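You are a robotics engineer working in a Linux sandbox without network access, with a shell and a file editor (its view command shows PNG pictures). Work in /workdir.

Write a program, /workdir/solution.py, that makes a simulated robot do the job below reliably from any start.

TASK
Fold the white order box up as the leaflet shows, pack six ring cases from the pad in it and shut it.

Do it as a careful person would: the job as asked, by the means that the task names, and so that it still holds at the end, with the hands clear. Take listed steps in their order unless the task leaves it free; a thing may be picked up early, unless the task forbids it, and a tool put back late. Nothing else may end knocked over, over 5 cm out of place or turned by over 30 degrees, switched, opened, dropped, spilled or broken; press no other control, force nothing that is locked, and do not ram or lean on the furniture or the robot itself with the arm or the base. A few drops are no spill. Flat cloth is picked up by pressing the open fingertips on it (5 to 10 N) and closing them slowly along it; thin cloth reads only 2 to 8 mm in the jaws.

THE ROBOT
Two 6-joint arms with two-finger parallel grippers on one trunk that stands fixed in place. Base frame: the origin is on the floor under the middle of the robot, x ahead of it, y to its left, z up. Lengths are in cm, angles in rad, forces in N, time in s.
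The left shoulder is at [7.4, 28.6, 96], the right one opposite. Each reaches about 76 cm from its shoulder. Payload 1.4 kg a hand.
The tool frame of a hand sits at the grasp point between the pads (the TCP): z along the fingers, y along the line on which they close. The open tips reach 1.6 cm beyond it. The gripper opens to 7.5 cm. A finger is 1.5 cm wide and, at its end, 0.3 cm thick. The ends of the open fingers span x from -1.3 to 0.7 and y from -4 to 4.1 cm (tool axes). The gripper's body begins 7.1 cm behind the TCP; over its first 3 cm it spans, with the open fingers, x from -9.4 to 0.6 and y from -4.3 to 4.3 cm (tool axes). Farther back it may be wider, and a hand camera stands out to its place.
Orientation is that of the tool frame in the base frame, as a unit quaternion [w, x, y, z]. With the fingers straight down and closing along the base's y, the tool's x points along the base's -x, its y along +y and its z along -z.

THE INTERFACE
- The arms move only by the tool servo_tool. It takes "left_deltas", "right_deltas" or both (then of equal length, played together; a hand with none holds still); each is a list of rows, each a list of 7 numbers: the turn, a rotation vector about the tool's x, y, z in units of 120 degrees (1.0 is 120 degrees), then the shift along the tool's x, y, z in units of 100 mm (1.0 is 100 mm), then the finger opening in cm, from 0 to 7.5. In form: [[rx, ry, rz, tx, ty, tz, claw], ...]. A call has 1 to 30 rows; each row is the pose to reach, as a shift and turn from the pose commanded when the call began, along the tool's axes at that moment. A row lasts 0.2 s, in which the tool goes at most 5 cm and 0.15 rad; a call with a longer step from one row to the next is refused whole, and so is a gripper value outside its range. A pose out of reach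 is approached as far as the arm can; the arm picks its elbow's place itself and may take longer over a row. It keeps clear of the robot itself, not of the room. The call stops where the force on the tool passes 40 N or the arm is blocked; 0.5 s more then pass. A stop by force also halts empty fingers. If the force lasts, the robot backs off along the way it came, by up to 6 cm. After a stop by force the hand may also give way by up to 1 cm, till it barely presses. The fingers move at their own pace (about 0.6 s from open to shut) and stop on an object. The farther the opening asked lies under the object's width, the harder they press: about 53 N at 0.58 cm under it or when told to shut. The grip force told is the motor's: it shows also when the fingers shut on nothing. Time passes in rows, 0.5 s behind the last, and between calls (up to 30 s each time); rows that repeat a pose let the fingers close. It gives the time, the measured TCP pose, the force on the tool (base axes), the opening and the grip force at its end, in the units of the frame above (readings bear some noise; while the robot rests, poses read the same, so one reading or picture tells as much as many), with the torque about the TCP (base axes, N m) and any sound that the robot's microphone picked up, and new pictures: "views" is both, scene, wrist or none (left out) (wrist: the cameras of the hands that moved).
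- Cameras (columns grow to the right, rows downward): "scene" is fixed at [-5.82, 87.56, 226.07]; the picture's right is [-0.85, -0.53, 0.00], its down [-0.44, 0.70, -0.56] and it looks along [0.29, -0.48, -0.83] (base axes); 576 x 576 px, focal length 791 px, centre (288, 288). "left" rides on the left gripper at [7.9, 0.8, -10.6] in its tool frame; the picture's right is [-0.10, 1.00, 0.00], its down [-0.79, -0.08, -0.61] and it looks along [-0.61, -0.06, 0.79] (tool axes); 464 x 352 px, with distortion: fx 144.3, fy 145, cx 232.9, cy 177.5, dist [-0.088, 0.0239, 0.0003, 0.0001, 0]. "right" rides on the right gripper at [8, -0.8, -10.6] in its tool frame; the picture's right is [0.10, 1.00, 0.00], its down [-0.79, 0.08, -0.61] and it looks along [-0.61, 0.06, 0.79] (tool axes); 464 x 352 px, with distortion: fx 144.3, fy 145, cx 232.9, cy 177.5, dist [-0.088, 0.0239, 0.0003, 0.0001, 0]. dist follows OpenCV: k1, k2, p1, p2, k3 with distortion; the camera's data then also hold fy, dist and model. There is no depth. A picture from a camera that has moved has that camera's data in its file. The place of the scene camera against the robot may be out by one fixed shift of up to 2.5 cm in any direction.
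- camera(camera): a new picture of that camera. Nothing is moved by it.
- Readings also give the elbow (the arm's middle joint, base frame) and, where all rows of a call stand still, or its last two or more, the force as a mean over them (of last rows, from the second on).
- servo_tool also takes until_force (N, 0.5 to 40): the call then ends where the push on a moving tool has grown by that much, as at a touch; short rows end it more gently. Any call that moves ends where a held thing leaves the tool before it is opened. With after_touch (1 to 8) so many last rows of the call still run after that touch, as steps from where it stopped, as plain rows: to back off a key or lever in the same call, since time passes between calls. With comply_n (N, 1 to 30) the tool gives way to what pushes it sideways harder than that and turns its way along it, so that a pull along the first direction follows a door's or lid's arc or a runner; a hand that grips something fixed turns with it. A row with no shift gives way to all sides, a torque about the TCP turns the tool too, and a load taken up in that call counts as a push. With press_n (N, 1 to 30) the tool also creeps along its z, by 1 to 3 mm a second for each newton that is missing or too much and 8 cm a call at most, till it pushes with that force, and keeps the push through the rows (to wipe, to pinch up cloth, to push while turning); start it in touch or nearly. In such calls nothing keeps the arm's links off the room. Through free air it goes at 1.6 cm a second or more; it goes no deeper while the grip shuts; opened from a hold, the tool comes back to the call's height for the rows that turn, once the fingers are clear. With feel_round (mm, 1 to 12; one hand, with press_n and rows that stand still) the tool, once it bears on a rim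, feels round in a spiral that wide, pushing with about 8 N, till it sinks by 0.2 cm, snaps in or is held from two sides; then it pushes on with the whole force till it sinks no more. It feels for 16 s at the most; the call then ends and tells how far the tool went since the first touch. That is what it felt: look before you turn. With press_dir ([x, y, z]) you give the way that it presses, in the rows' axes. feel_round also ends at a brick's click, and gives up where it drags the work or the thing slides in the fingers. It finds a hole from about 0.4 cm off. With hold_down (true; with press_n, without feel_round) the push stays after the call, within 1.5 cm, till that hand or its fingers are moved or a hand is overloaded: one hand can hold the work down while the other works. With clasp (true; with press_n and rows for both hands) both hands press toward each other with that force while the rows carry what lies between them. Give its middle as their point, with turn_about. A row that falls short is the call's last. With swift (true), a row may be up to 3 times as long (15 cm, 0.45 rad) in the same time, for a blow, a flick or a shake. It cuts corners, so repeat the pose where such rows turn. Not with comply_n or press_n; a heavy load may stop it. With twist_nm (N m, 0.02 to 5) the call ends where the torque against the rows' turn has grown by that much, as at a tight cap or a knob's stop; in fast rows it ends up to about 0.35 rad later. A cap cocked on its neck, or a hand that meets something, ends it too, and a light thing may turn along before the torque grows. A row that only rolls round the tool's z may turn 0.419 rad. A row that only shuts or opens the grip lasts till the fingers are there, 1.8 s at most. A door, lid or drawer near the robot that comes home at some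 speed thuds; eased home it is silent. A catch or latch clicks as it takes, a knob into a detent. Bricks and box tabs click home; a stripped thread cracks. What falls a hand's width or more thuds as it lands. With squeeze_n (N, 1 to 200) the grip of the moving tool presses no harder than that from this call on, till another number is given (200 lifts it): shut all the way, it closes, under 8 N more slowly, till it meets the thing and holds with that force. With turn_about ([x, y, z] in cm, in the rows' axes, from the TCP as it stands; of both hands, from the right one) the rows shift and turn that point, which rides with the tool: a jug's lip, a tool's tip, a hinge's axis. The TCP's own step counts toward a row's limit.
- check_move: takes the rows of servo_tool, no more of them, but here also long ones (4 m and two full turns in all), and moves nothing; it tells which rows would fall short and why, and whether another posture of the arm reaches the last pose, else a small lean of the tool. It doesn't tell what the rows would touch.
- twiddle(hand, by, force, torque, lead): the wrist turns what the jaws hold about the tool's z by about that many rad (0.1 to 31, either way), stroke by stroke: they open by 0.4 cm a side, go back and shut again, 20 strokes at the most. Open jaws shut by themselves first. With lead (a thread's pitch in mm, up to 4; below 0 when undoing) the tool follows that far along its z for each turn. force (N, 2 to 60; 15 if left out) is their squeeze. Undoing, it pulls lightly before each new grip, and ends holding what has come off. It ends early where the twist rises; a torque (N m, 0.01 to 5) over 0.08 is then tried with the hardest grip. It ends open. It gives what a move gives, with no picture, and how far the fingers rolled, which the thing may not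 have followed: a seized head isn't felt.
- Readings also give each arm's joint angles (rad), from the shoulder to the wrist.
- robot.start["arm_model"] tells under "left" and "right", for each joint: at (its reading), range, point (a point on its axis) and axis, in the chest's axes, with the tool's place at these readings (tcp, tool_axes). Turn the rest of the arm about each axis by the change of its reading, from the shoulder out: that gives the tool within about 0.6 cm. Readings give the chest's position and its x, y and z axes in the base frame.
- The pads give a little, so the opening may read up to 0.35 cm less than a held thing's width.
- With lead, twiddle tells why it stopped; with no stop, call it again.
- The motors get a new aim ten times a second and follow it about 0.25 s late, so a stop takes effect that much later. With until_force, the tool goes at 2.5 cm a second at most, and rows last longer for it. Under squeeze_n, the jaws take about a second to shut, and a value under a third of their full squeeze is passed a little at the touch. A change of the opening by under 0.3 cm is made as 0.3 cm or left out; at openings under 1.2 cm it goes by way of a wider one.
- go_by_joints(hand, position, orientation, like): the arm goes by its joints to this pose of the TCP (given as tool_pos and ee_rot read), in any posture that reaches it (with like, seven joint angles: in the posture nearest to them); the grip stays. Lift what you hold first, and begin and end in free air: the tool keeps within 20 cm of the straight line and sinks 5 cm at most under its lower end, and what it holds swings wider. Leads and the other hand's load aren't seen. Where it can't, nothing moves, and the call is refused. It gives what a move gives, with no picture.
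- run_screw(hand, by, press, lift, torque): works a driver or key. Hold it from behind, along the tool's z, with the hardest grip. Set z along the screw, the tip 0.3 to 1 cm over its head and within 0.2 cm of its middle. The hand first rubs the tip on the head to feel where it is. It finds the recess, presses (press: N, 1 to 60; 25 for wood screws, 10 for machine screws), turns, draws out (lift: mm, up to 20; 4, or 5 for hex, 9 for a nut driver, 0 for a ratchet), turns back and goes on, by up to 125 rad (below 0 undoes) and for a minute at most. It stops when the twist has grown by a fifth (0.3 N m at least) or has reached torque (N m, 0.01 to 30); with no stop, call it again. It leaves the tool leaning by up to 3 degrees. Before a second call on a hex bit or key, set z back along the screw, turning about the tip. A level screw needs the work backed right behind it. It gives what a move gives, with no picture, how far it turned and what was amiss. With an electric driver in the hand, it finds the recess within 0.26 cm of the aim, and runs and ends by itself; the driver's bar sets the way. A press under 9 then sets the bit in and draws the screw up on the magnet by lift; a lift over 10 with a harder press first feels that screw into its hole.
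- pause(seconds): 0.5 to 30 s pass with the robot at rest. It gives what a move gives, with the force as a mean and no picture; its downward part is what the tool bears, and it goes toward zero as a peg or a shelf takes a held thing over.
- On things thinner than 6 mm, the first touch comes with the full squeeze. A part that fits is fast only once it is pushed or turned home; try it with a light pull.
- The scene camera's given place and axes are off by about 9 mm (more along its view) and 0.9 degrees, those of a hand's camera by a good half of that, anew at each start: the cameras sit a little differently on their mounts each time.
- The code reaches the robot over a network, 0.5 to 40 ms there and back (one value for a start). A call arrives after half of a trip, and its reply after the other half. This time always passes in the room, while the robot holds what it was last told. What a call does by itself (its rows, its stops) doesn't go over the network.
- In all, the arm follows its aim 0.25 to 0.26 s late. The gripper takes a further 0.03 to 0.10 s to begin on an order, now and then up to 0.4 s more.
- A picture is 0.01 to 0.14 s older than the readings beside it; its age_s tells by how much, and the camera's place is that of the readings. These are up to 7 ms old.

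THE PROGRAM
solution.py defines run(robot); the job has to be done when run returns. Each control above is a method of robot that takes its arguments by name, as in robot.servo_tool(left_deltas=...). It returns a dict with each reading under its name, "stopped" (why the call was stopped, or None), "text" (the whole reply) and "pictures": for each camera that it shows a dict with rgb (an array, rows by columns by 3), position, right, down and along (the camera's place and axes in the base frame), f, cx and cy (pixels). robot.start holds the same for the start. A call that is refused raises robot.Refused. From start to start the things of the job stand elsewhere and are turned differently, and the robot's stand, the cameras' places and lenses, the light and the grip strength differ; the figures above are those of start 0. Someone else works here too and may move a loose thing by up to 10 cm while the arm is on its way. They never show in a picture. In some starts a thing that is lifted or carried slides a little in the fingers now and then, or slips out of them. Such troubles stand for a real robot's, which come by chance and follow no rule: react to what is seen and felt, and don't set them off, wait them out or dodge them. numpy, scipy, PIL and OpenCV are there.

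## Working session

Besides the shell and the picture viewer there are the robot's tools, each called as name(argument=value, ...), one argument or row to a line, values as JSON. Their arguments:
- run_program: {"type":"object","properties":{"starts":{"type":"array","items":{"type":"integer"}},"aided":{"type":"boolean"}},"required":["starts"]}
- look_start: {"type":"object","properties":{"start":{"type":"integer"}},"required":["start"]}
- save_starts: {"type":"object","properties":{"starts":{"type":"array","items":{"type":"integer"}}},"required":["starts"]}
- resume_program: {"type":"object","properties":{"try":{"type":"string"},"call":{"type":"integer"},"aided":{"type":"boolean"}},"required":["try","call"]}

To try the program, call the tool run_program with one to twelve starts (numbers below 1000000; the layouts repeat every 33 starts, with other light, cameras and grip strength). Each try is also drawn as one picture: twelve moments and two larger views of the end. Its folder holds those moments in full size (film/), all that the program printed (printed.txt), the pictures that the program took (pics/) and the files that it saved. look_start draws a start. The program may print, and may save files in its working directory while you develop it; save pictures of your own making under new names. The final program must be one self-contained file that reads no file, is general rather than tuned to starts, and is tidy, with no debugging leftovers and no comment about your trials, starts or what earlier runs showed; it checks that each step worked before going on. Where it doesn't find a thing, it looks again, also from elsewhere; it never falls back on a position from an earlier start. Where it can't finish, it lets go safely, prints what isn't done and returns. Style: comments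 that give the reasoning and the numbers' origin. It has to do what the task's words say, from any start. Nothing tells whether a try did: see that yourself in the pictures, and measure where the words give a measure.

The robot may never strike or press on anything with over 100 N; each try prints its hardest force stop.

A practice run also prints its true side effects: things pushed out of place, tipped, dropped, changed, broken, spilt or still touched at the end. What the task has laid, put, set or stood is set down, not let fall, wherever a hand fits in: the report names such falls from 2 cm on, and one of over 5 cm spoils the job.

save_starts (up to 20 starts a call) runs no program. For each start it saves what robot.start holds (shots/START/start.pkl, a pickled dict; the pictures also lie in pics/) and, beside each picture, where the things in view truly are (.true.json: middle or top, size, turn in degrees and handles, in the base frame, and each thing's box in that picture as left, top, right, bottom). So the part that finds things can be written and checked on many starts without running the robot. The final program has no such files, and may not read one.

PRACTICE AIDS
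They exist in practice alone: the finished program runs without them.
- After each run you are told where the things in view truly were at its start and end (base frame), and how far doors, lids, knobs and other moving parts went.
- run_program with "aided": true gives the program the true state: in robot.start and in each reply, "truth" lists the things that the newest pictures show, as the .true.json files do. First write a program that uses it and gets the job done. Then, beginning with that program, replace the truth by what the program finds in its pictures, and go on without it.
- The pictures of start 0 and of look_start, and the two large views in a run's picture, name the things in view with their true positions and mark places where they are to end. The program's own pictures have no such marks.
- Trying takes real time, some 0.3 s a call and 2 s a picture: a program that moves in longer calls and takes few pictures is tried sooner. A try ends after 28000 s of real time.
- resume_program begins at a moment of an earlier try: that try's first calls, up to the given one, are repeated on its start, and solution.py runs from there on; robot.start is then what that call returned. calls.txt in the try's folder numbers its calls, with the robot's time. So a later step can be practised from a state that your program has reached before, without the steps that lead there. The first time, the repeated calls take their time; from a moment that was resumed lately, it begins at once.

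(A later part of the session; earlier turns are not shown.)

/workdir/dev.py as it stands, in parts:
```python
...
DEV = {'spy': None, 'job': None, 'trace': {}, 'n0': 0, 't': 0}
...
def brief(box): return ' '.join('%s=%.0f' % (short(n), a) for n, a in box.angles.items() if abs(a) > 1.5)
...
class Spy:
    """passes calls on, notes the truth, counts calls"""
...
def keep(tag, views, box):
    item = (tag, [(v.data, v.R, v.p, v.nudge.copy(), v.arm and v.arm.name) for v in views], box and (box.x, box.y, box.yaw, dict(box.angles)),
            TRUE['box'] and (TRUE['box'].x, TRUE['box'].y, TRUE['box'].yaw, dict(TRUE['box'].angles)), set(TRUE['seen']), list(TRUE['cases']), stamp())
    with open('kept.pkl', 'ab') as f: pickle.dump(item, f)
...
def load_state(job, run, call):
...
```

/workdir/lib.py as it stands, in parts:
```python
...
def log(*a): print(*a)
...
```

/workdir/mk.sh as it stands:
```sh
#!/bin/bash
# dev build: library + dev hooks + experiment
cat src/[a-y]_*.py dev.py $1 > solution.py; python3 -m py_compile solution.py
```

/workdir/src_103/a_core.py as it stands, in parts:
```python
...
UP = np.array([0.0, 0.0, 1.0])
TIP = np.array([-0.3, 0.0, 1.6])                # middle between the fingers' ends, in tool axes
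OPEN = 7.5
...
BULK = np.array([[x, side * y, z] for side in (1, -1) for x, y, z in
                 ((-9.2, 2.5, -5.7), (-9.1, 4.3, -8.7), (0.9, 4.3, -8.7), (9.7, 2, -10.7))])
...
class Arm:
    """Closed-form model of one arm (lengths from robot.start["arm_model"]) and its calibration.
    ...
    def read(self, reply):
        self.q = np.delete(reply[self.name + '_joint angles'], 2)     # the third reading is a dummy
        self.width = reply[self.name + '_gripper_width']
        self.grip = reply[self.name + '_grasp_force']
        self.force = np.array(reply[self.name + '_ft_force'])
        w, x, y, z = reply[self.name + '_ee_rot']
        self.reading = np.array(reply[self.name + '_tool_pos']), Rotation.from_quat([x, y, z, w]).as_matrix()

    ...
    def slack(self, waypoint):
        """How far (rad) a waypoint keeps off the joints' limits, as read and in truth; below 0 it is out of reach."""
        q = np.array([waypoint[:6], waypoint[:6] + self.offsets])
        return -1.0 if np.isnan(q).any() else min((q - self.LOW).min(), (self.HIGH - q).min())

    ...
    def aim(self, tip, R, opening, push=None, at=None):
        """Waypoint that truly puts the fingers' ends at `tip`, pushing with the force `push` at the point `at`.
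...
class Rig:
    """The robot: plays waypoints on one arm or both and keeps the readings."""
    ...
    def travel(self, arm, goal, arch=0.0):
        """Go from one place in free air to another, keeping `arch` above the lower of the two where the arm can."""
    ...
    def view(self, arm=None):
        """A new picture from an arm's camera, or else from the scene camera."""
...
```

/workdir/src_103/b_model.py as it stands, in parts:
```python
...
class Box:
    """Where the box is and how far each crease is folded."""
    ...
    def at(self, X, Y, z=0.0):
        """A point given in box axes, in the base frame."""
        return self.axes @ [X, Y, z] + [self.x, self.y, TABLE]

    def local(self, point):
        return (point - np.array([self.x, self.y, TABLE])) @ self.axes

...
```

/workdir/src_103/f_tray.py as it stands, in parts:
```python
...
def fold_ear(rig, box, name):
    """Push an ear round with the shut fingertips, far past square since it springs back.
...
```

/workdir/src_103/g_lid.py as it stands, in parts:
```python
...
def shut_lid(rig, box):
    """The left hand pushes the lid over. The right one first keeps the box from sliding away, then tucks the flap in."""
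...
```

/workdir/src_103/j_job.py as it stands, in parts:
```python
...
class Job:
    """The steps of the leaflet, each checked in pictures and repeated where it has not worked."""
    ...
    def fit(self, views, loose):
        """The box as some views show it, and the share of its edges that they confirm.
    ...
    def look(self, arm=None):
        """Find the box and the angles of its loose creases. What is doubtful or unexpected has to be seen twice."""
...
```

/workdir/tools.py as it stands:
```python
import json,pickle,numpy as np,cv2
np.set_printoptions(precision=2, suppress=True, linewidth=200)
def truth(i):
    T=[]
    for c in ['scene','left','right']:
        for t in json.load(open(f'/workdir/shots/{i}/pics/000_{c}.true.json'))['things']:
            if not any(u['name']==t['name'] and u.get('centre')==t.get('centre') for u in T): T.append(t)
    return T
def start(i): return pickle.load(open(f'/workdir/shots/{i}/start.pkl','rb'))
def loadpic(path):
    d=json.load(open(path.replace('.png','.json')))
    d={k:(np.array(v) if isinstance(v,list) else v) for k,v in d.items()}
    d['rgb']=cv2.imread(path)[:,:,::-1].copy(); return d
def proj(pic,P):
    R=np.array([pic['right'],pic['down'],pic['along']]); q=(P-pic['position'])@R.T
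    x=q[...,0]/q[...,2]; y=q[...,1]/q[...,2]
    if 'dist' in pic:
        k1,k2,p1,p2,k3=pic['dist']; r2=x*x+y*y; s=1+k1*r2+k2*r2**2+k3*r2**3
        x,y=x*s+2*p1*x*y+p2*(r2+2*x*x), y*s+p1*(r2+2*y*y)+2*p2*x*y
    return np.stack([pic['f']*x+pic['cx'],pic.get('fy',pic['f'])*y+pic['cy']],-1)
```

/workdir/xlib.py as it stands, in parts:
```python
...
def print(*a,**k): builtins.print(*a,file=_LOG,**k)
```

```bash
cd /workdir && cat t74.py | head -40; ls runs/103_start159/film runs/103_start159/pics | head -30; cat src/d_crease.py
```

```text
# show kept looks as the run saw them: t74.py RUN idx... ; draws the fit from the stored prior
exec(open('/workdir/data.py').read())
def short(n): return ''.join(w[0] for w in n.split())
run=sys.argv[1]; K,rig=load_kept(run); ims=[]
LOOSE={'t':SIDES+FRONT_EARS+BACK_EARS+STRIP,'s':SIDES+FRONT_EARS+BACK_EARS+STRIP[1:],'w':BACK_EARS+WINGS+['lid flap'],'c':BACK_EARS+COVER,'n':[]}
for a in sys.argv[2:]:
    i,kind=int(a[:-1]),a[-1]; tag,views,prior,T,seen=K[i][:5]; loose=LOOSE[kind]
    clues=[Clues(v) for v in views]; box=follow(prior,clues,loose,4,12)
    f=lambda b:' '.join('%s=%.0f'%(short(n),b.angles[n]) for n in loose)
    sc=lambda b:sum(c.score(b,PANELS) for c in clues)
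    print(a,'est',f(box),'|true',f(T),np.round([box.x-T.x,box.y-T.y,box.yaw-T.yaw],1),'score %.0f true %.0f'%(sc(box),sc(box.folded(T.angles))),np.round(agreement(box,clues),2))
    for c in clues: ims+=[draw_fit(c,box,2,(0,0,464,270))]
sheet([cv2.resize(im,None,fx=.75,fy=.75,interpolation=cv2.INTER_AREA) for im in ims],2)
runs/103_start159/film:
00_0s.png
01_44s.png
02_95s.png
03_173s.png
04_280s.png
05_443s.png
06_644s.png
07_796s.png
08_978s.png
09_1275s.png
10_1571s.png
11_1836s.png

runs/103_start159/pics:
000_left.json
000_left.png
000_right.json
000_right.png
000_scene.json
000_scene.png
006_scene.json
006_scene.png
008_left.json
008_left.png
014_left.json
014_left.png
020_left.json
020_left.png
025_left.json


# ------------------------------------------------------------------------------------------- creases

INNER, MIDDLE, OUTER = 1, 0, -1

# name: middle of the crease, the way out along the flat panel, the panel's width
LEVEL_CREASES = {
    'left side': ((-SIDE_X, 0), (-1, 0), SIDE_WIDTH), 'right side': ((SIDE_X, 0), (1, 0), SIDE_WIDTH),
    'left lid wing': ((-WING_X, 22), (-1, 0), WING_WIDTH), 'right lid wing': ((WING_X, 22), (1, 0), WING_WIDTH),
    'lid flap': ((0, FLAP_Y), (0, 1), FLAP_END - FLAP_Y),
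    'inner wall': ((0, INNER_Y), (0, -1), INNER_Y - INNER_END),
    'front wall': ((0, FRONT_Y), (0, -1), FRONT_Y - INNER_END)}


class Crease:
    """Poses of a hand in the upright plane across a level crease.

    u runs from the crease out along the flat panel, z up from the table. The fingers close in that plane.
    A positive lean lifts the outer finger: the hand's body leans in over the box.
    """

    def __init__(self, arm, box, name, flip, along=0.0, slant=0.0):
        self.arm, self.box, self.name, self.flip, self.along, self.slant = arm, box, name, flip, along, slant
        self.middle, self.way_out, self.width = LEVEL_CREASES[name]

    @property
    def out(self):
        return self.box.axes @ [*self.way_out, 0]

    @property
    def origin(self):
        return self.box.at(*self.middle) + self.along * np.cross(UP, self.out)

    @property
    def angle(self):
        return self.box.angles[self.name]

    def pose(self, u, z, lean, gap, finger=INNER, press=0.0, on=None, inward=0.0):
        """Waypoint with the end of `finger` at (u, z), pushing down and inward through the finger `on`."""
        out = self.out
        closing = out * cos(lean) + UP * sin(lean)
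        R = tool_axes(out * sin(lean) - UP * cos(lean), self.flip * closing) @ turn([0, -np.radians(self.slant), 0])
        middle = self.origin + out * u + UP * z + closing * finger * gap / 2
        at = middle - closing * (finger if on is None else on) * (gap + CARD) / 2
        return self.arm.aim(middle, R, gap, -press * UP - inward * out, at)

    def now(self):
        """u and z of the inner finger's end, and the lean, as read."""
        middle, R = self.arm.tip()
        closing = self.flip * R[:, 1]
        inner = middle - closing * self.arm.width / 2 - self.origin
        return inner @ self.out, inner[2], np.degrees(np.arcsin(closing[2]))

    def hover(self):
        return self.pose(1, 9, 0, OPEN, MIDDLE)

    def leaning(self, lean):
        """The fingers shut on the raised panel, leaning it in."""
        return [self.pose(-3.5 * sin(lean), 3.5 * cos(lean), lean, 0)]

    def flattening(self, lean):
        """The same, and then the outer finger pressing the panel down on the card."""
        return self.leaning(lean) + [self.pose(-3.2, 0.9, lean, 1.1, OUTER, 13, inward=1.3)]

    def pinching(self, lean):
        """The flat panel pinched across its width and tipped up."""
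        return [self.pose(0, CARD, angle, 4.5, press=press) for angle, press in ((-1, 21), (lean, 0), (lean, 21))]

    def in_reach(self):
        astride = self.pose(2.9 * cos(min(self.angle, 90)), 4, -3, OPEN, MIDDLE)
        return min(map(self.arm.slack, (self.hover(), astride))) > 0.02

    def most_lean(self, poses, limit):
        """How far the hand can lean in over this crease for these poses; below 0 if it cannot work here at all."""
        def too_far(lean):
            return min(map(self.arm.slack, poses(self, lean))) < 0.02

        return bisect(range(limit + 1), False, key=too_far) - 1 if self.in_reach() and not too_far(0) else -1


def creases(arm, box, name, slants=(0,)):
    """The places along a crease, and the ways round, at which a hand may work."""
    # A finger widens to 10 cm on one side. Between standing ears or wings the hand keeps to the other side.
    if name == 'lid flap' or 'side' in name and box.angles[name.replace('side', 'back ear')] > 30:
        shifts = (3.5,)
    else:
        shifts = (0, -5, 5) if 'side' in name else (0, -2, 2)
    flips = (int(np.sign(LEVEL_CREASES[name][0][0])),) if 'wing' in name else (1, -1)     # away from the flap
    return [Crease(arm, box, name, flip, flip * shift, slant) for slant in slants for shift in shifts for flip in flips]


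def best_crease(rig, box, name, poses, lean, slants=(0,)):
    """The crease as the left hand can lean over it most freely; it has to allow `lean` and lie on the table."""
    arm = rig.left
    options = [(c.most_lean(poses, 54), c) for c in creases(arm, box, name, slants) if c.origin[0] > max(rig.nearest, rig.edge + 1.5)]
    options = sorted((option for option in options if option[0] >= lean),
                     key=lambda o: 0.1 * abs(o[1].along) + 0.2 * abs(o[1].slant) - o[0] - 10 * min(arm.slack(o[1].hover()), 0.3))
    return need(next((c for most, c in options[:6] if rig.clear(arm, [c.hover(), *poses(c, most)])), None), f'the {name}')


def lift(rig, box, name):
    """Start a flat panel: pinch it between its edge and a fingertip pressed on it, and tip it up.

    The pinch is only as hard as the pressed fingertip's friction, hence the firm press and the push inward.
    """
    c, press = best_crease(rig, box, name, Crease.pinching, 20), 21
    edge = c.width * cos(c.angle)
    wide, tight, top = edge + 1.2, edge - 0.5, c.most_lean(Crease.pinching, 50)

    def astride(z, gap, share=0.0):
        tilt = 2.5 - np.degrees(np.arcsin(CARD / gap))        # one finger stands on the card, one beside it
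        return c.pose(edge + 0.9 - (wide - gap) / 2, z, tilt, gap, OUTER, share * press, 0.3, 3 * (share > 0))

    rig.travel(c.arm, c.hover())
    if rig.move(c.arm, *[astride(z, wide) for z in (2.5, 1.5, 1.5, 0.7, 0.1)],
                *[astride(0, wide, share) for share in (0.3, 0.6, 0.85, 0.85)], *[astride(0, tight, 0.85)] * 3):
        if c.arm.grip < 16:                     # the outer finger bore a part of the press: pinch again with it raised
            u, _, tilt = c.now()
            rig.move(c.arm, *[c.pose(u, CARD, tilt + 3, tight - more, press=press) for more in (0, 0, 0.3, 0.3)])
            tight -= 0.3
        report('pinched', rig, c)
        u, _, tilt = c.now()
        hold = edge - c.arm.width               # from the crease to the inner finger

        def raised(angle, gap, force):
            return c.pose(u + hold * (cos(angle) - 1) - CARD / 2 * sin(angle),
                          hold * sin(angle) + CARD / 2 * (1 + cos(angle)), angle + tilt, gap, press=force)

        way = [*[raised(a, tight, press) for a in [*np.arange(1, top, 7), *[top] * 4]],
               raised(top, tight + 1, press / 3), c.pose(u - 0.5, 1.2, top / 2, OPEN)]
        rig.move(c.arm, *[w for w in way if c.arm.slack(w) > -0.02] or [c.arm.sent])
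    rig.fly(c.arm, c.pose(-1.5, 2.5, 0, OPEN), c.hover())


def clamp(rig, c, bite):
    """Close the fingers on a raised panel so that it stands up between them. Gives the fingers' height."""
    L, angle = c.width, min(c.angle, 90)
    edge, bite = L * cos(angle), min(L * sin(max(angle, 8)), L - 1.3, bite)
    middle = max(edge - 2.95, 0.5 * edge)       # the outer finger comes down 0.8 cm or more outside the edge
    if angle < 35:                              # a low edge needs the fingers right down on the table
        way = [c.pose(middle, z, -3, OPEN, MIDDLE) for z in (4, 1.5, 0.8, 0.2)]
        way += [c.pose(middle, CARD / 2, -3, OPEN, MIDDLE, press) for press in (3.5, 7, 10)]
        way += [c.pose(edge - gap, CARD, -2.3, gap, press=10, on=0.3) for gap in (6, 5)]
    else:
        low = max(0.6, L * sin(angle) - bite)
        way = [c.pose(middle, low + z, 0, OPEN, MIDDLE) for z in (4.4, 2, 0.5, 0)]
        way += [c.pose(edge + CARD / 2, low, 0, gap, OUTER) for gap in (6, 5)]
    for gap in (4.4, 3.8, 3.2, 2.6, 2.1, 1.7, 1.3, 0.9, 0.6, 0.3):
        # The edge stays where it met the outer pad, so the hand rises as the panel does.
        up = max(angle, np.degrees(np.arctan2(bite + CARD, gap - CARD)))
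        way += [c.pose(L * cos(up) + CARD / 2, max(0, L * sin(up) - bite), 0, gap, OUTER, 5 * (angle < 35), INNER)]
    way += [c.pose(0, L - bite + 0.6 * (angle < 35), 0, 0)] * 3 + [c.pose(0, L - bite, 0, 0)]
    rig.travel(c.arm, c.hover())
    rig.move(c.arm, *way) or rig.move(c.arm, *way[-6:])
    c.box.angles[c.name] = max(c.angle, 48)
    return L - bite


def unclamp(rig, c, height):
    """Let the panel spring back between the opening fingers, following it so that it doesn't shove the box."""
    way = []
    for angle in np.linspace(90, c.angle, 5):
        gap = CARD + max(0, c.width * sin(angle) - height) * cos(angle) / sin(angle)
        way += [c.pose(c.width * cos(angle) + CARD / 2, height, 0, gap, OUTER)]
    edge = c.width * cos(angle)
    rig.fly(c.arm, *way, *[c.pose(edge + u, height, 0, gap, OUTER) for u, gap in ((0.6, 4), (1.2, 6), (1.2, 6))], c.hover())


def stand(rig, box, name):
    """Set a raised panel upright. One that was folded right over before then stays so."""
    options = creases(rig.left, box, name)
    if name in SIDES:                           # a shallow grip clears the ears
        options += [Crease(rig.left, box, name, flip) for flip in (1, -1)]
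    options = [c for c in options if c.in_reach() and c.origin[0] > rig.nearest - 2]
    c, folded = min(need(options, f'the {name}'), key=lambda c: abs(c.along)), box.angles[name] > 50
    height = clamp(rig, c, 2)
    if folded:
        box.angles[name] = 85
    unclamp(rig, c, height)


def lean_over(rig, c, bite, lean):
    """Clamp a raised panel and lean it in. Gives the fingers' height and the way that they took."""
    height = clamp(rig, c, bite)
    way = [c.pose(-height * sin(a), height * cos(a), a, 0, press=a / 15) for a in np.linspace(0, lean, 8)]
    rig.move(c.arm, *way)
    return height, way


def overbend(rig, box, name, least_lean=30):
    """Fold a raised panel right over onto the card, since a crease springs back to 0.57 of its angle.

    The jaws lean it in as far as the wrist allows. Then they open a little and the outer fingertip presses it
    down, steeply enough for friction to keep the box in place. The same way leads back.
    """
    c = best_crease(rig, box, name, Crease.flattening, least_lean, (0, 12, -12, 22, -22))
    most = c.most_lean(Crease.flattening, 54)
    height, leaning = lean_over(rig, c, 1.5 if 'side' in name else 1.2, most)
    u, z, lean = c.now()
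    r = min(z / cos(lean), height)              # from the crease to the fingertips, as the panel truly sits
    hinge = u + r * sin(lean)

    def at(angle, force, gap):
        return c.pose(hinge + r * cos(angle), CARD / 2 + r * sin(angle), most, gap, OUTER, force, inward=force / 10)

    # Done in a hurry, the fingertip shoves the box away. The crease goes on yielding for some seconds.
    ajar = CARD + 0.2 + (c.width - r) * sin(72 - most)
    way = [at(90 + most, 7, 0), at(90 + most, 9, 0), at(90 + most, 10, ajar), at(125 + most / 2, 11, ajar), at(165, 13, ajar)]
    way = [w for w in way if c.arm.slack(w) > -0.02] or [c.arm.sent]
    rig.move(c.arm, *np.repeat(way, 3, 0), *way[-1:] * 15)
    report('pressed', rig, c, most)
    rig.move(c.arm, *np.repeat(way[-2:0:-1], 2, 0), *leaning[::-1])
    box.angles[name] = 90
    unclamp(rig, c, height)


def carry(rig, box, path):
    """Take the box by a raised side wall and slide it through the places in `path`."""
    def way(c, height):
        # Raised a little, the card drags less.
        return [Crease(c.arm, place, c.name, c.flip, c.along).pose(0, height + 0.6, 0, 0) for place in path]

    options = [c for name in SIDES for c in creases(rig.left, box, name) if c.angle > 6 and c.origin[0] > rig.nearest - 3]
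    c = need(next((c for c in sorted(options, key=lambda c: (c.angle < 35, abs(c.along), -c.arm.slack(c.hover())))
                   if c.in_reach() and rig.clear(c.arm, way(c, 0) + way(c, 8)[-1:])), None), 'a side wall')
    height = clamp(rig, c, 1.7 if box.angles['back wall'] > 20 else 3.6)      # with the lid up it may hold cases
    rig.move(c.arm, *way(c, height), *way(c, height)[-1:] * 2)
    box.x, box.y, box.yaw = path[-1].x, path[-1].y, path[-1].yaw
    unclamp(rig, c, height)
```

View /workdir/runs/103_start159/film.png

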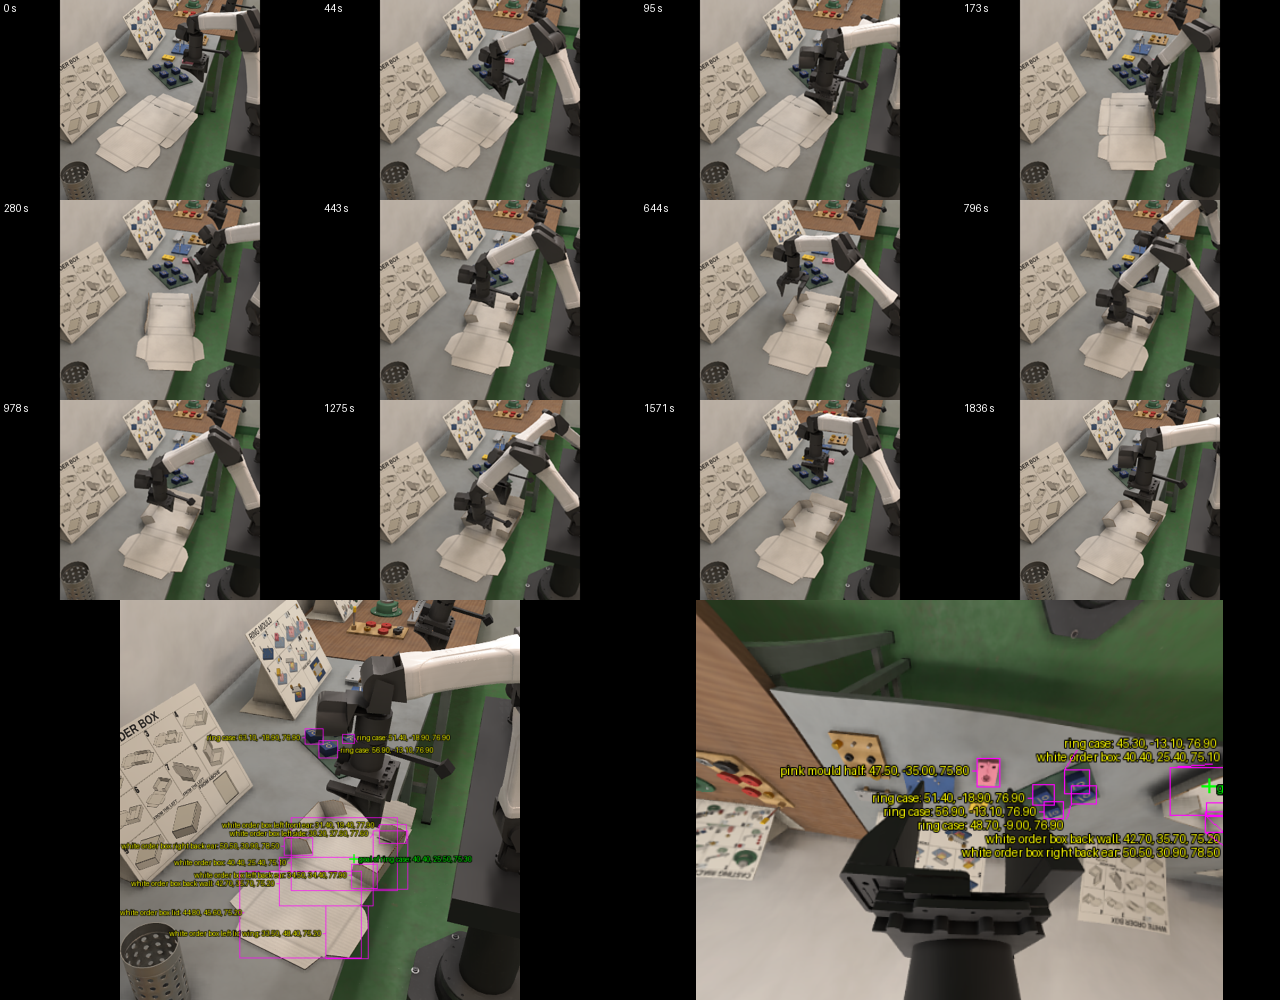

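```bash
cd /workdir && cat t88.py | head -30; cat lib.py; python3 - <<'E'
import json,glob
t=json.load(open('/workdir/shots/27/pics/000_scene.true.json'))
t=t if isinstance(t,list) else t.get('things',t)
for x in t:
    if 'case' in x['name'] or x['name']=='pad': print(x['name'],x.get('centre'),x.get('yaw'))
E
```

```text
exec(open('/workdir/lib.py').read())
import re,pickle
def state(run, call):
    best=None
    with open('/workdir/runs/%s/states.pkl'%run,'rb') as f:
        while True:
            try: n,st=pickle.load(f)
            except EOFError: break
            if n<=call: best=st
    return best
rig=Rig(FakeRobot(0)); st=state('098_start80',729)
for a,v in zip(rig.arms,st['arms']): a.offsets,a.shift,a.mount=v[:3]
box=Box(*st['box']); print(box.x,box.y,box.yaw,box.angles['back wall'],box.angles['lid'], rig.left.offsets.round(2))
for b in (box, box.folded({'back wall':0,'lid':0})):
    for w in lid_over(rig.left,b)[:6]: print(round(rig.left.slack(w),2), w[:6].round(2), b.local(rig.left.tip(w)[0]).round(1) if not np.isnan(w).any() else '')
rig=Rig(FakeRobot(0)); st=state('098_start98',690)
for a,v in zip(rig.arms,st['arms']): a.offsets,a.shift,a.mount=v[:3]
print(rig.right.offsets.round(2))
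for x,y,yaw in ((41,14.68,0),(41.3,14.9,1),(41.8,15.6,1),(40,14.9,1),(40,15.9,0),(41,15,-5),(41,15,5)):
    b=Box(x,y,yaw)
    print(x,y,yaw,[[max(round(min(rig.right.slack(case_grip(rig.right,b.at(*p,1.6),yaw+h,s,5,r)) for r in (0,7)),2) for s in sl) for p in pl] for h,pl,sl in PLANS])
import sys, importlib.util, glob, os, numpy as np
sys.path.insert(0,'/workdir')
import tools
src=''.join(open(f).read() for f in sorted(glob.glob('/workdir/src/[a-y]_*.py')))
exec(src)
def log(*a): print(*a)
def keep(*a): pass
class FakeRobot:
    def __init__(s,i=0): s.start=tools.start(i)
ring case [51.5, -18.9, 76.9] 52.0
ring case [63.1, -18.9, 76.9] 43.0
ring case [56.9, -13.1, 76.9] 48.0
ring case [45.3, -13.1, 76.9] 44.0
ring case [57.6, -24.8, 76.9] 50.0
ring case [50.7, -7.3, 76.9] 51.0
```

```bash
cd /workdir && cat >> lib.py <<'E'
import pickle
def state(run, call):
    best=None
    with open('/workdir/runs/%s/states.pkl'%run,'rb') as f:
        while True:
            try: n,st=pickle.load(f)
            except EOFError: break
            if n<=call: best=st
    return best
def report(*a): pass
class Dry(Rehearsal):
    """records the ways"""
    def __init__(s, st):
        s.arms=[Arm(n,tools.start(0)) for n in ('left','right')]; s.left,s.right=s.arms
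        for a,v in zip(s.arms,st['arms']): a.offsets,a.shift,a.mount,a.sent=v
        s.edge=st['edge']; s.nearest=29.5; s.clicks=0; s.ways=[]
    def clear(s,arm,way): return min(map(arm.slack,way))>0.02
    def move(s,arm,*way):
        s.ways+=[(arm,way)]; arm.sent,arm.q,arm.width=way[-1],way[-1][:6],way[-1][6]; return True
    fly=travel=move
    def park(s,*a): pass
E
cat > t91.py <<'E'
exec(open('/workdir/lib.py').read())
np.set_printoptions(precision=1,suppress=True,linewidth=200)
st=state('103_start159',327); rig=Dry(st); box=Box(*st['box']); print(box.x,box.y,box.yaw)
fold_ear(rig,box,'right front ear')
arm,way=rig.ways[-1]
for i,w in enumerate(way[:24:2]):
    tip,R=arm.tip(w); P=tip+BULK@R.T
    cam=tip+R@(np.array([8,-.8,-10.6])-TIP)
    print(2*i,tip,'low',P[P[:,2].argmin()],'cam',cam, 'ymin',P[P[:,1].argmin()], np.degrees(w[:6]).round(), round(arm.slack(w),2))
E
python3 t91.py; sed -n '326,332p' runs/103_start159/calls.txt; grep -n "BLOCKED\|blocked" runs/103_start159/log.txt | head -3 | cut -c1-250
```

```text
42.86759426376729 20.648849649621166 -0.011693263924653965
0 [59.6 12.3 81. ] low [59.6  1.4 82.8] cam [47.5 14.1 89.3] ymin [56.7 -0.4 83.7] [33. 77. 35. 31. 87. 92.] 0.13
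2 [59.5 11.4 74.7] low [59.6  0.5 76.5] cam [47.4 13.2 83. ] ymin [56.7 -1.3 77.3] [32. 82. 40. 21. 87. 92.] 0.22
4 [58.5  9.9 74.9] low [58.6 -1.  76.7] cam [46.5 11.6 83.3] ymin [55.7 -2.8 77.6] [31. 75. 53. 15. 86. 91.] 0.45
6 [56.4  8.9 75.8] low [56.7 -2.  77.6] cam [44.4 10.5 84.3] ymin [53.8 -3.8 78.5] [31. 68. 66.  9. 85. 91.] 0.47
8 [53.6  9.  76.7] low [53.9 -2.  78.4] cam [41.6 10.5 85.1] ymin [51.  -3.8 79.3] [33. 61. 78.  4. 86. 92.] 0.46
10 [51.7  9.7 77.3] low [52.  -1.2 79. ] cam [39.6 11.1 85.7] ymin [49.2 -3.1 79.8] [35. 58. 83.  1. 87. 93.] 0.43
12 [50.5 10.9 77.8] low [50.8 -0.1 79.5] cam [38.4 12.2 86.2] ymin [48.  -1.9 80.3] [37. 57. 85.  1. 88. 94.] 0.41
14 [49.7 12.4 78.5] low [50.1  1.4 80. ] cam [37.5 13.5 86.8] ymin [47.3 -0.5 80.7] [38. 56. 84.  0. 88. 95.] 0.39
16 [49.7 13.3 78.9] low [50.   2.3 80.3] cam [37.4 14.4 87.1] ymin [47.2  0.4 81. ] [39. 57. 83.  1. 90. 96.] 0.38
18 [50.  14.2 79. ] low [50.3  3.2 80.5] cam [37.8 15.5 87.2] ymin [47.4  1.4 81.2] [40. 58. 80.  3. 91. 97.] 0.37
20 [50.7 15.  78.9] low [50.8  4.  80.5] cam [38.5 16.5 87. ] ymin [47.9  2.2 81.2] [40. 60. 75.  5. 92. 97.] 0.36
22 [51.7 15.6 78.5] low [51.7  4.6 80.2] cam [39.5 17.3 86.6] ymin [48.8  2.8 80.9] [40. 63. 70.  8. 93. 98.] 0.35
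326 443.2 s servo_tool
327 445.9 s servo_tool
328 446.1 s check_move
329 450.5 s servo_tool
330 451.4 s servo_tool
331 452.2 s go_by_joints
332 458.7 s servo_tool
33:   STOP stopped in row 11 (right hand): the arm was blocked (hand on something outside); the commanded pose is now the measured one
47:   STOP stopped in row 16 (right hand): the arm was blocked; the commanded pose is now the measured one
54:   STOP stopped in row 16 (right hand): the arm was blocked; the commanded pose is now the measured one
```

```bash
cd /workdir && cat > t92.py <<'E'
exec(open('/workdir/lib.py').read())
np.set_printoptions(precision=1,suppress=True,linewidth=200)
_h=hand_axes; last=[]
def hand_axes(box,x,y,p): last[:]=[x,y,p]; return _h(box,x,y,p)
for d in sorted(glob.glob('runs/09[68]_*')+glob.glob('runs/103_*')):
    run=os.path.basename(d)
    if not os.path.exists(d+'/log.txt'): continue
    L=open(d+'/log.txt').read().split('\n')
    for i,l in enumerate(L):
        m=re.match(r'#(\d+)/\d+s fold_ear right front ear',l)
        if not m: continue
        st=state(run,int(m[1])); rig=Dry(st); box=Box(*st['box']); a0=dict(box.angles)
        try: fold_ear(rig,box,'right front ear')
        except OutOfReach: continue
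        nxt=next((x for x in L[i+1:i+8] if ' see ' in x or ' BAD ' in x),'')
        blocked=any('blocked' in x for x in L[i+1:i+2])
        r=re.search(r'rs=\S+',nxt),re.search(r'rfe=\S+',nxt)
        print(run[:3],run[9:],'%.1f %.1f %3.0f'%(box.x,box.y,box.yaw),last,'rs %.0f rfe %.0f iw %.0f ->'%(a0['right side'],a0['right front ear'],a0['inner wall']),*[x[0] for x in r if x],'B'*blocked, np.degrees(rig.right.offsets).round())
E
python3 t92.py
```

```text
096 66 44.3 14.2   0 [-30, np.float64(-40.0), np.float64(-35.0)] rs 66 rfe -4 iw 17 -> rs=65? rfe=89  [-1. -0.  0.  2. -1.  3.]
096 67 44.1 22.6  -2 [-30, np.float64(-40.0), np.float64(-35.0)] rs 69 rfe 0 iw 12 -> rs=69? rfe=91  [ 0.  0.  0.  1.  2. -1.]
096 69 41.3 13.9  -0 [-30, np.float64(-40.0), np.float64(-35.0)] rs 67 rfe -9 iw 16 -> rs=67? rfe=87  [ 0. -0.  0.  1. -0. -2.]
096 72 40.1 26.4   9 [-50, np.float64(-40.0), np.float64(-35.0)] rs 68 rfe -7 iw 12 -> rs=68 rfe=-7  [-0.  0.  1. -3.  1. -2.]
096 72 40.0 26.4   9 [-50, np.float64(-40.0), np.float64(-35.0)] rs 68 rfe -7 iw 11 -> rs=69 rfe=89  [-0.  0.  1. -3.  1. -2.]
096 74 43.4 11.7  -0 [-30, np.float64(-40.0), np.float64(-35.0)] rs 69 rfe -1 iw 17 -> rs=69? rfe=91?  [-1.  0.  0.  2. -2. -1.]
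096 76 42.7 23.1   1 [-40, np.float64(-40.0), np.float64(-35.0)] rs 69 rfe -10 iw 13 -> rs=69? rfe=88  [-0. -0. -0. -2. -2.  3.]
096 80 41.4 29.3   1 [-50, np.float64(-40.0), np.float64(-35.0)] rs 68 rfe -6 iw 12 -> rs=71? rfe=88  [ 0.  1.  0.  3. -0.  4.]
096 83 40.5 12.7   7 [-30, np.float64(-40.0), np.float64(-35.0)] rs 61 rfe 1 iw 23 -> rs=63? rfe=89  [-0.  1. -0.  4. -0. -2.]
096 87 43.0 14.0  -1 [-30, np.float64(-40.0), np.float64(-35.0)] rs 68 rfe -6 iw 16 -> rs=67? rfe=90?  [-0.  0.  0.  2.  0.  3.]
096 91 39.8 14.8   1 [-30, np.float64(-40.0), np.float64(-35.0)] rs 68 rfe -7 iw 14 -> rs=67? rfe=91  [ 0. -0.  1. -0.  4. -0.]
096 95 43.3 26.9   1 [-50, np.float64(-40.0), np.float64(-35.0)] rs 68 rfe -7 iw 12 -> rs=73? rfe=88  [-0.  0. -0.  2.  1. -0.]
098 109 42.8 22.9   0 [-40, np.float64(-40.0), np.float64(-35.0)] rs 61 rfe -7 iw 16 -> rs=67? rfe=91  [-0. -0. -0. -2. -2.  2.]
098 113 41.4 28.9  -0 [-40, np.float64(-40.0), np.float64(-35.0)] rs 69 rfe -6 iw 19 -> rs=70? rfe=88  [0. 1. 1. 2. 0. 4.]
098 116 44.7 15.3   4 [-30, np.float64(-40.0), np.float64(-35.0)] rs 65 rfe -6 iw 15 -> rs=67? rfe=91  [-1.  1. -0.  4. -0. -1.]
098 66 43.4 15.5   1 [-30, np.float64(-40.0), np.float64(-35.0)] rs 61 rfe -5 iw 15 -> rs=64? rfe=89  [-1. -0.  0.  1. -1.  3.]
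098 67 42.2 22.9   1 [-30, np.float64(-40.0), np.float64(-35.0)] rs 59 rfe -5 iw 11 -> rs=58? rfe=-4?  [ 0.  1.  1. -0.  2. -1.]
098 67 42.2 22.9   1 [-40, np.float64(-40.0), np.float64(-35.0)] rs 65 rfe -6 iw 6 -> rs=63? rfe=92  [ 0.  1.  1. -0.  2. -1.]
098 69 42.1 14.3   0 [-30, np.float64(-40.0), np.float64(-35.0)] rs 76 rfe -6 iw 16 -> rs=67? rfe=94  [-0.  0.  0.  0. -0. -2.]
098 77 41.0 14.6  10 [-30, np.float64(-40.0), np.float64(-35.0)] rs 68 rfe -7 iw 17 -> rs=68 rfe=89  [-0. -0.  0.  0. -0.  0.]
098 80 40.7 28.5   9 [-50, np.float64(-40.0), np.float64(-35.0)] rs 68 rfe -6 iw 16 -> rs=69 rfe=86  [-0.  1.  0.  3. -0.  3.]
098 87 40.0 13.5   0 [-30, np.float64(-40.0), np.float64(-35.0)] rs 68 rfe -9 iw 32 -> rs=69? rfe=90  [0. 0. 0. 1. 0. 3.]
098 91 43.4 14.4   1 [-30, np.float64(-40.0), np.float64(-35.0)] rs 67 rfe -9 iw 15 -> rs=71? rfe=94?  [ 1. -0.  1. -0.  5. -0.]
098 95 43.4 26.8   0 [-50, np.float64(-40.0), np.float64(-35.0)] rs 68 rfe -8 iw 9 -> rs=72? rfe=89  [-0.  0. -0.  2.  1. -0.]
098 98 43.2 28.4  -0 [-50, np.float64(-40.0), np.float64(-35.0)] rs 68 rfe -4 iw 16 -> rs=73 rfe=88  [-0.  0.  0.  1. -1. -1.]
103 134 41.8 20.0  -1 [-30, np.float64(-40.0), np.float64(-35.0)] rs 70 rfe -9 iw 22 -> rs=69 rfe=88  [ 0.  0.  0.  3.  1. -2.]
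103 137 41.5 22.7  -1 [-40, np.float64(-40.0), np.float64(-35.0)] rs 70 rfe -9 iw 20 -> rs=71? rfe=89?  [-0.  0.  0. -6. -1. -3.]
103 146 41.6 30.0  -1 [-40, np.float64(-40.0), np.float64(-35.0)] rs 68 rfe -1 iw 21 -> rs=67 rfe=92  [-0.  1.  0.  2. -0.  3.]
103 147 41.5 25.7  -1 [-30, np.float64(-40.0), np.float64(-35.0)] rs 71 rfe -6 iw 22 -> rs=67? rfe=90  [-0.  0. -0.  5. -1. -4.]
103 151 41.6 20.7  -2 [-30, np.float64(-30.0), np.float64(-35.0)] rs 57 rfe -3 iw 21 -> rs=66? rfe=92  [ 0.  0.  0.  0.  2. -4.]
103 153 42.2 14.2   1 [-30, np.float64(-40.0), np.float64(-35.0)] rs 66 rfe -8 iw 21 -> rs=68? rfe=90?  [0. 0. 1. 1. 0. 3.]
103 154 42.7 18.9  -2 [-30, np.float64(-40.0), np.float64(-35.0)] rs 69 rfe -9 iw 22 -> rs=68 rfe=90  [ 0.  0.  0.  3.  2. -1.]
103 156 41.6 20.8  16 [-50, np.float64(-30.0), np.float64(-35.0)] rs 65 rfe -8 iw 22 -> rs=65? rfe=-6?  [-0. -0.  1.  1. -0.  0.]
103 156 41.5 20.9  15 [-50, np.float64(-40.0), np.float64(-35.0)] rs 67 rfe -6 iw 23 -> rs=69? rfe=87  [-0. -0.  1.  1. -0.  0.]
103 159 42.9 20.6  -0 [-40, np.float64(-30.0), np.float64(-60.0)] rs 70 rfe -10 iw 21 -> rs=82 rfe=7 B [-0.  1. -2. -7.  1. -0.]
103 159 42.6 20.4  -1 [-30, np.float64(-40.0), np.float64(-60.0)] rs 83 rfe 7 iw 17 -> rs=82 rfe=11? B [-0.  1. -2. -7.  1. -0.]
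103 159 42.6 20.4  -1 [-30, np.float64(-40.0), np.float64(-35.0)] rs 82 rfe 11 iw 17 -> rs=82 rfe=12?  [-0.  1. -2. -7.  1. -0.]
103 159 42.6 20.4  -1 [-30, np.float64(-40.0), np.float64(-35.0)] rs 82 rfe 12 iw 17 -> rs=49? rfe=70?  [-0.  1. -2. -7.  1. -0.]
103 159 41.3 25.5 -11 [-30, np.float64(-40.0), np.float64(-35.0)] rs 65 rfe 64 iw 33 -> rs=52? rfe=81  [-0.  1. -2. -7.  1. -0.]
103 162 43.5 13.6  -7 [-30, np.float64(-40.0), np.float64(-35.0)] rs 70 rfe -7 iw 22 -> rs=67? rfe=91  [ 1.  0. -0.  0.  4. -3.]
103 163 40.8 16.5   9 [-40, np.float64(-40.0), np.float64(-35.0)] rs 68 rfe -7 iw 22 -> rs=68 rfe=84  [-0. -0. -0. -2. -0. -1.]
103 164 43.4 28.3  -2 [-50, np.float64(-40.0), np.float64(-35.0)] rs 70 rfe -6 iw 21 -> rs=74 rfe=86  [-0.  0.  0.  1. -1. -1.]
```

```bash
cd /workdir && for d in runs/098_* runs/103_*; do echo "$(basename $d) $(grep survey $d/log.txt | head -1 | sed 's/\. /,/g')"; done; cat src/c_xsurvey.py
```

```text
098_start109 survey [9, 9] 2 [2,2,1,1,1,3,1,2,1,2,3,1,3,3,3,1,2,1.] 1.26 edge 33.0
098_start113 survey [9, 9] 2 [1,2,1,1,2,1,3,3,2,6,6,2,5,1,1,2,3,7.] 2.29 edge 28.5
098_start116 survey [9, 9] 2 [1,4,1,2,2,1,1,2,1,4,3,1,3,1,1,1,4,4.] 2.36 edge 28.5
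098_start66 survey [9, 9] 2 [3,5,2,2,1,1,2,2,7,5,3,4,2,1,4,1,2,7.] 2.23 edge 33.5
098_start67 survey [9, 9] 2 [3,2,3,0,1,1,7,4,3,4,2,1,2,2,2,2,2,1.] 2.46 edge 18.5
098_start69 survey [9, 9] 2 [3,2,1,2,1,1,2,0,7,4,3,2,1,2,1,3,1,2.] 1.84 edge 28.5
098_start77 survey [9, 9] 2 [2,2,1,1,3,2,2,4,4,5,3,4,2,2,3,1,0,6.] 1.55 edge 28.5
098_start80 survey [9, 9] 2 [2,1,2,1,1,2,2,1,2,5,8,2,2,2,1,2,2,6.] 2.51 edge 28.5
098_start87 survey [9, 9] 2 [3,2,2,1,2,2,2,2,5,5,2,3,2,4,2,1,1,4.] 2.89 edge 28.0
098_start91 survey [9, 9] 2 [2,1,1,1,2,1,1,1,3,4,3,1,2,2,2,1,0,1.] 2.26 edge 23.5
098_start95 survey [9, 9] 2 [1,1,1,1,0,3,1,2,7,3,3,1,2,1,2,1,2,2.] 1.45 edge 33.5
098_start98 survey [9, 9] 2 [3,2,1,2,3,1,3,3,3,3,2,1,4,1,1,1,2,1.] 1.69 edge 23.5
103_start134 survey [9, 9] 2 [2,2,1,1,2,1,1,0,4,4,2,1,2,2,1,3,1,1.] 1.73 edge 28.5
103_start137 survey [9, 8] 2 [1,2,0,1,1,1,1,2,1,2,3,2,1,1,1,1,1.] 1.84 edge 23.5
103_start146 survey [9, 9] 2 [1,1,2,2,1,3,1,1,2,5,4,2,4,2,2,2,2,1.] 3.51 edge 28.5
103_start147 survey [9, 8] 2 [2,2,2,2,1,2,2,6,4,4,4,2,1,2,1,3,1.] 2.0 edge 28.5
103_start151 survey [9, 8] 2 [2,3,2,2,2,2,3,2,1,3,2,3,2,1,2,1,1.] 1.43 edge 18.5
103_start153 survey [9, 9] 2 [3,2,1,1,1,1,1,3,3,5,2,1,3,3,2,2,1,2.] 1.75 edge 28.0
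103_start154 survey [9, 9] 2 [2,2,1,3,1,1,2,2,1,2,1,1,2,1,1,1,1,1.] 1.34 edge 18.5
103_start156 survey [9, 9] 2 [1,3,1,2,2,1,1,1,2,5,4,1,3,2,1,1,2,1.] 1.55 edge 18.5
103_start159 survey [9, 8] 2 [1,2,2,1,1,1,2,1,1,3,4,0,1,3,7,1,1.] 2.05 edge 33.0
103_start162 survey [9, 9] 2 [2,4,1,2,1,1,2,4,4,5,3,4,2,4,1,1,1,5.] 3.07 edge 28.5
103_start163 survey [9, 9] 2 [1,2,1,2,1,2,1,1,2,6,4,1,4,3,1,2,1,3.] 1.62 edge 23.5
103_start164 survey [9, 8] 2 [2,1,2,2,3,1,3,2,2,4,2,2,2,1,1,2,2.] 1.46 edge 23.5


# -------------------------------------------------------------------------------------------- survey

CAMERA, CAMERA_AXIS = np.array([7.9, 0, -10.6]), np.array([-0.61, 0, 0.79])       # in tool axes


def overview(rig, arm, point, pitch=0):
    """A view from over a point, or from as near to it as the arm gets. The camera sees what is under the fingers."""
    back = unit((arm.tip(arm.PARK)[0] - point) * [1, 1, 0])
    options = sorted(product(range(0, 30, 3), range(0, 50, 8)), key=lambda option: 3 * option[0] + option[1])
    ways = ([arm.aim(point + pull * back, arm.facing(point + pull * back, pitch + more), OPEN)] for pull, more in options)
    rig.travel(arm, *need(rig.first_clear(arm, ways), 'a place to look from'))
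    return rig.view(arm)


def in_sight(arm, waypoint, points):
    """Which points the hand's camera would have in its picture, above the fingers or beside them."""
    tip, R = arm.tip(waypoint)
    local = (points - tip) @ R + TIP - CAMERA
    right, down = np.array([local[:, 1], local @ np.cross(CAMERA_AXIS, [0, 1, 0])]) / np.maximum(local @ CAMERA_AXIS, 1e-3)
    return (abs(right) < 1.45) & (down > -1.2) & (down < np.clip(0.9 * abs(right) - 0.45, -0.17, 0.4))


def outlooks(rig, arm, box, names):
    """Pairs of waypoints that show these panels, raised or flat, and the floor. The best pair comes first.

    From one place two angles of a crease can look the same, so the two lie apart, most of all across the box.
    """
    points = np.concatenate([shape.rim([*names, 'floor']) for shape in (box, box.folded(dict.fromkeys(names, 0)))])
    middle = np.r_[(points.min(0) + points.max(0))[:2] / 2, TABLE]
    tips, rim = [middle + shift for shift in product(range(-12, 13, 4), range(-21, 8, 7), (13, 15.5, 18))], box.rim()
    tips = [tip for tip in tips if tip[0] > rig.nearest and (np.linalg.norm((rim - tip)[rim[:, 2] > tip[2] - 2.5, :2], axis=1) > 12).all()]
    options = [(tip, arm.aim(tip, arm.facing(tip, pitch) @ yawed(roll), OPEN)) for tip in tips
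               for pitch in (-15, 0, 15, 30) for roll in (-30, 0, 30)]
    tips, poses = map(np.array, zip(*need([(tip, w) for tip, w in options if arm.slack(w) > 0.1], 'a place to look from')))
    seen = np.array([in_sight(arm, w, points) for w in poses], np.float32)
    alone = seen.mean(1) - 0.004 * np.linalg.norm(tips - middle, axis=1) - 0.05 * abs(poses[:, 5])
    baseline = np.minimum(abs((tips[:, None] - tips) @ box.axes) / 8, 1) @ [0.6, 0.3, 0]
    merit = alone[:, None] + alone + seen @ seen.T / len(points) * (baseline - 0.75)
    while merit.max() > 0:
        pair = list(np.unravel_index(merit.argmax(), merit.shape))
        blocked = [i for i in pair if not rig.clear(arm, [poses[i]])]
        for i in blocked or pair:
            used = np.linalg.norm(tips - tips[i], axis=1) < (1 if blocked else 4.5)
            merit[used] = merit[:, used] = 0
        if not blocked:
            yield sorted(poses[pair], key=lambda w: abs(w - arm.sent).sum())


def locate_blank(rig):
    """The blank's rough place: from the scene camera, or else from a hand's camera at several places."""
    def views():
        yield rig.view()
        for arm in rig.arms:
            yield from (overview(rig, arm, np.array([40, y * arm.side, TABLE + 19])) for y in (-35, -15, 5))
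            rig.park(arm)

    for view in views():
        box, share = find_blank(view)
        if share > (0.7 if view.arm else 0.6):
            return box
    raise Trouble('the flat box is not to be seen')


def survey_poses(arm, box, count):
    """Waypoints that show the blank from as different wrist postures as the arm allows."""
    options, middle = [], box.at(0, 3)
    middle += [max(0, 41 - middle[0]), min(0, arm.root[1] + 45 - middle[1]), 0]      # toward where the arm is free
    for y, distance, heading, pitch, slant in product((-13, -3, 7), (26, 31, 36), (-80, -40, 0, 40, 80),
                                                      (-15, 0, 20), (-20, 0, 20)):
        target = middle + [-3, y, 0]
        R = arm.facing(target, pitch) @ turn(np.radians([slant, 0, 0])) @ yawed(heading)
        tip = target - R @ (distance * CAMERA_AXIS + CAMERA - TIP)
        x, y, z = tip - middle                  # low over the blank, or on the robot's side of it
        if 8 < z < 20 and tip[0] > 29 and x < 8 and y < 17 and arm.slack(arm.aim(tip, R, OPEN)) > 0.1:
            options.append(arm.aim(tip, R, OPEN))
    options = np.array(need(options, 'the flat box'))
    chosen = [np.argmin(abs(options[:, 4:6] - [np.pi / 2, 0]).sum(1))]
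    while len(chosen) < count:
        apart = np.linalg.norm((options[:, None, :6] - options[chosen, :6]) * [1, 1, 1, 1.5, 1.5, 0.6], axis=2)
        chosen.append(np.argmax(apart.min(1)))
    return sorted(options[chosen], key=lambda w: w[5])


def touch_blank(rig, arm, box):
    """Press the shut fingers on the blank, which shows their true height. Gives the joint angles there."""
    def way(spot, pitch):
        R = arm.facing(spot, pitch)
        return ([arm.aim(spot + z * UP, R, 0) for z in (8, 3, 1.5, 0.8, 0.3)] +
                [arm.aim(spot, R, 0, -f * UP) for f in (0, 4, 8, 10, 10)])

    spots = [box.at(X, Y, CARD) for X, Y in product((-7, 0, 7), (-16.5, -11, -4, 4, 17, 25))]
    spots = sorted((p for p in spots if p[0] > rig.edge + 4), key=lambda p: abs(np.linalg.norm(p - arm.root) - 42))
    down = rig.first_clear(arm, (way(spot, pitch) for pitch in (0, 15, 30) for spot in spots[:4]))
    if not down:
        return []
    rig.travel(arm, down[0])
    touches = [(arm, arm.q)] if rig.move(arm, *down[1:]) else []
    rig.fly(arm, *down[3::-1])
    return touches


def survey(rig):
    """Find the flat blank and the table's edge, and calibrate both arms on the blank, whose shape is known.

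    The hands stand some degrees off their readings, and the card is to be pinched to a millimetre.
    """
    for _ in range(3):
        rig.park(*rig.arms)
        box, sightings, touches, views = locate_blank(rig), [], [], []
        for arm in rig.arms:
            rig.park(*rig.arms)
            views += [rig.view(arm)]
            for w in survey_poses(arm, box, 8):
                if rig.clear(arm, [w]):
                    rig.travel(arm, w)
                    views += [rig.view(arm)]
            for _ in range(2):                  # pictures that show little of the blank fit once the arm is known
                for view in views:
                    if view not in dict(sightings):
                        found = fit_flat(view, find_blank(view, box)[0]) or fit_flat(view, box)
                        sightings += [(view, found)] if found else []
                misfits, _ = calibrate(rig, box, sightings, touches)
                sightings = [sighting for sighting, misfit in zip(sightings, misfits) if misfit < 8]
                for view in views:
                    view.settle()
            rig.edge = table_edge(views)
            touches += touch_blank(rig, arm, box)
        misfits, strain = calibrate(rig, box, sightings, touches)
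        counts = [sum(view.arm is arm for view, _ in sightings) for arm in rig.arms]
        log('survey', counts, len(touches), misfits.round(), strain, 'edge', rig.edge)
        keep('survey', views, box)
        # Pictures that don't agree, or errors larger than arms have, mean that the blank was moved in between.
        if min(counts) >= 5 and strain < 4.5:
            return box
    raise Trouble('the arms could not be calibrated on the flat box')
```

```bash
cd /workdir && cat >> dev.py <<'E'
def exact_state(job, run, call):
    best = None
    with open('/workdir/runs/%s/states.pkl' % run, 'rb') as f:
        while True:
            try: n, state = pickle.load(f)
            except EOFError: break
            if n <= call: best = state
    for a, v in zip(job.rig.arms, best['arms']): a.offsets, a.shift, a.mount, a.sent = v
    job.rig.edge, job.pad, job.farthest, job.home, job.box = best['edge'], best['pad'], best['far'], best['home'], Box(*best['box'])
    DEV['n0'] = call; job.loose = best['loose']; job.locked = best['locked']
E
cat > exp48.py <<'E'


def run(robot):
    job = Job(Rig(Spy(robot))); rig = job.rig
    if robot.start['t'] > 900:
        exact_state(job, '103_start151', 689)
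        log('box', job.box.x, job.box.y, job.box.yaw, brief(job.box), 'offsets', np.degrees(job.right.offsets).round(1))
        DEV['trace'] = {'shut_lid': 999}
        shut_lid(rig, job.box)
    else:
        load_state(job, '103_start159', 327); DEV['n0'] = 319
        job.seen = False; job.look(); rig.park(job.left); box = job.box; arm = job.right
        log('offsets', np.degrees(arm.offsets).round(1), arm.shift.round(2), arm.mount.round(3))
        for X, Y, z, axes in ((8, -12, 12, (-10, -20, -35)), (12, -12, 9, (-30, -40, -35)), (0, -19, 12, (0, -30, -10)), (-5, -16, 13, (10, 0, 0))):
            w = arm.aim(box.at(X, Y, z), hand_axes(box, *axes), OPEN)
            if not rig.clear(arm, [w]): log('not clear', X, Y); continue
            rig.travel(arm, w); view = rig.view(arm); keep('x', [view], box)
            log('view', X, Y, z, 'q-sent', np.degrees(arm.q - w[:6]).round(1), box.local(arm.tip()[0]).round(2))
            job.fit([view], [])
        for X, Y, axes in ((12, -20, (-30, -30, -20)), (0, -21, (0, -35, 0))):
            spot, R = box.at(X, Y, 0), hand_axes(box, *axes)
            way = [arm.aim(spot + z * UP, R, 0) for z in (8, 3, 1.5, 0.8, 0.3)] + [arm.aim(spot, R, 0, -f * UP) for f in (0, 4, 8, 10, 10)]
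            if not rig.clear(arm, way): log('not clear', X, Y); continue
            rig.travel(arm, way[0]); rig.move(arm, *way[1:]); log('touch', X, Y, box.local(arm.tip()[0]).round(2), arm.force.round())
            rig.fly(arm, *way[3::-1])
E
./mk.sh exp48.py
```

```text
(no output)
```

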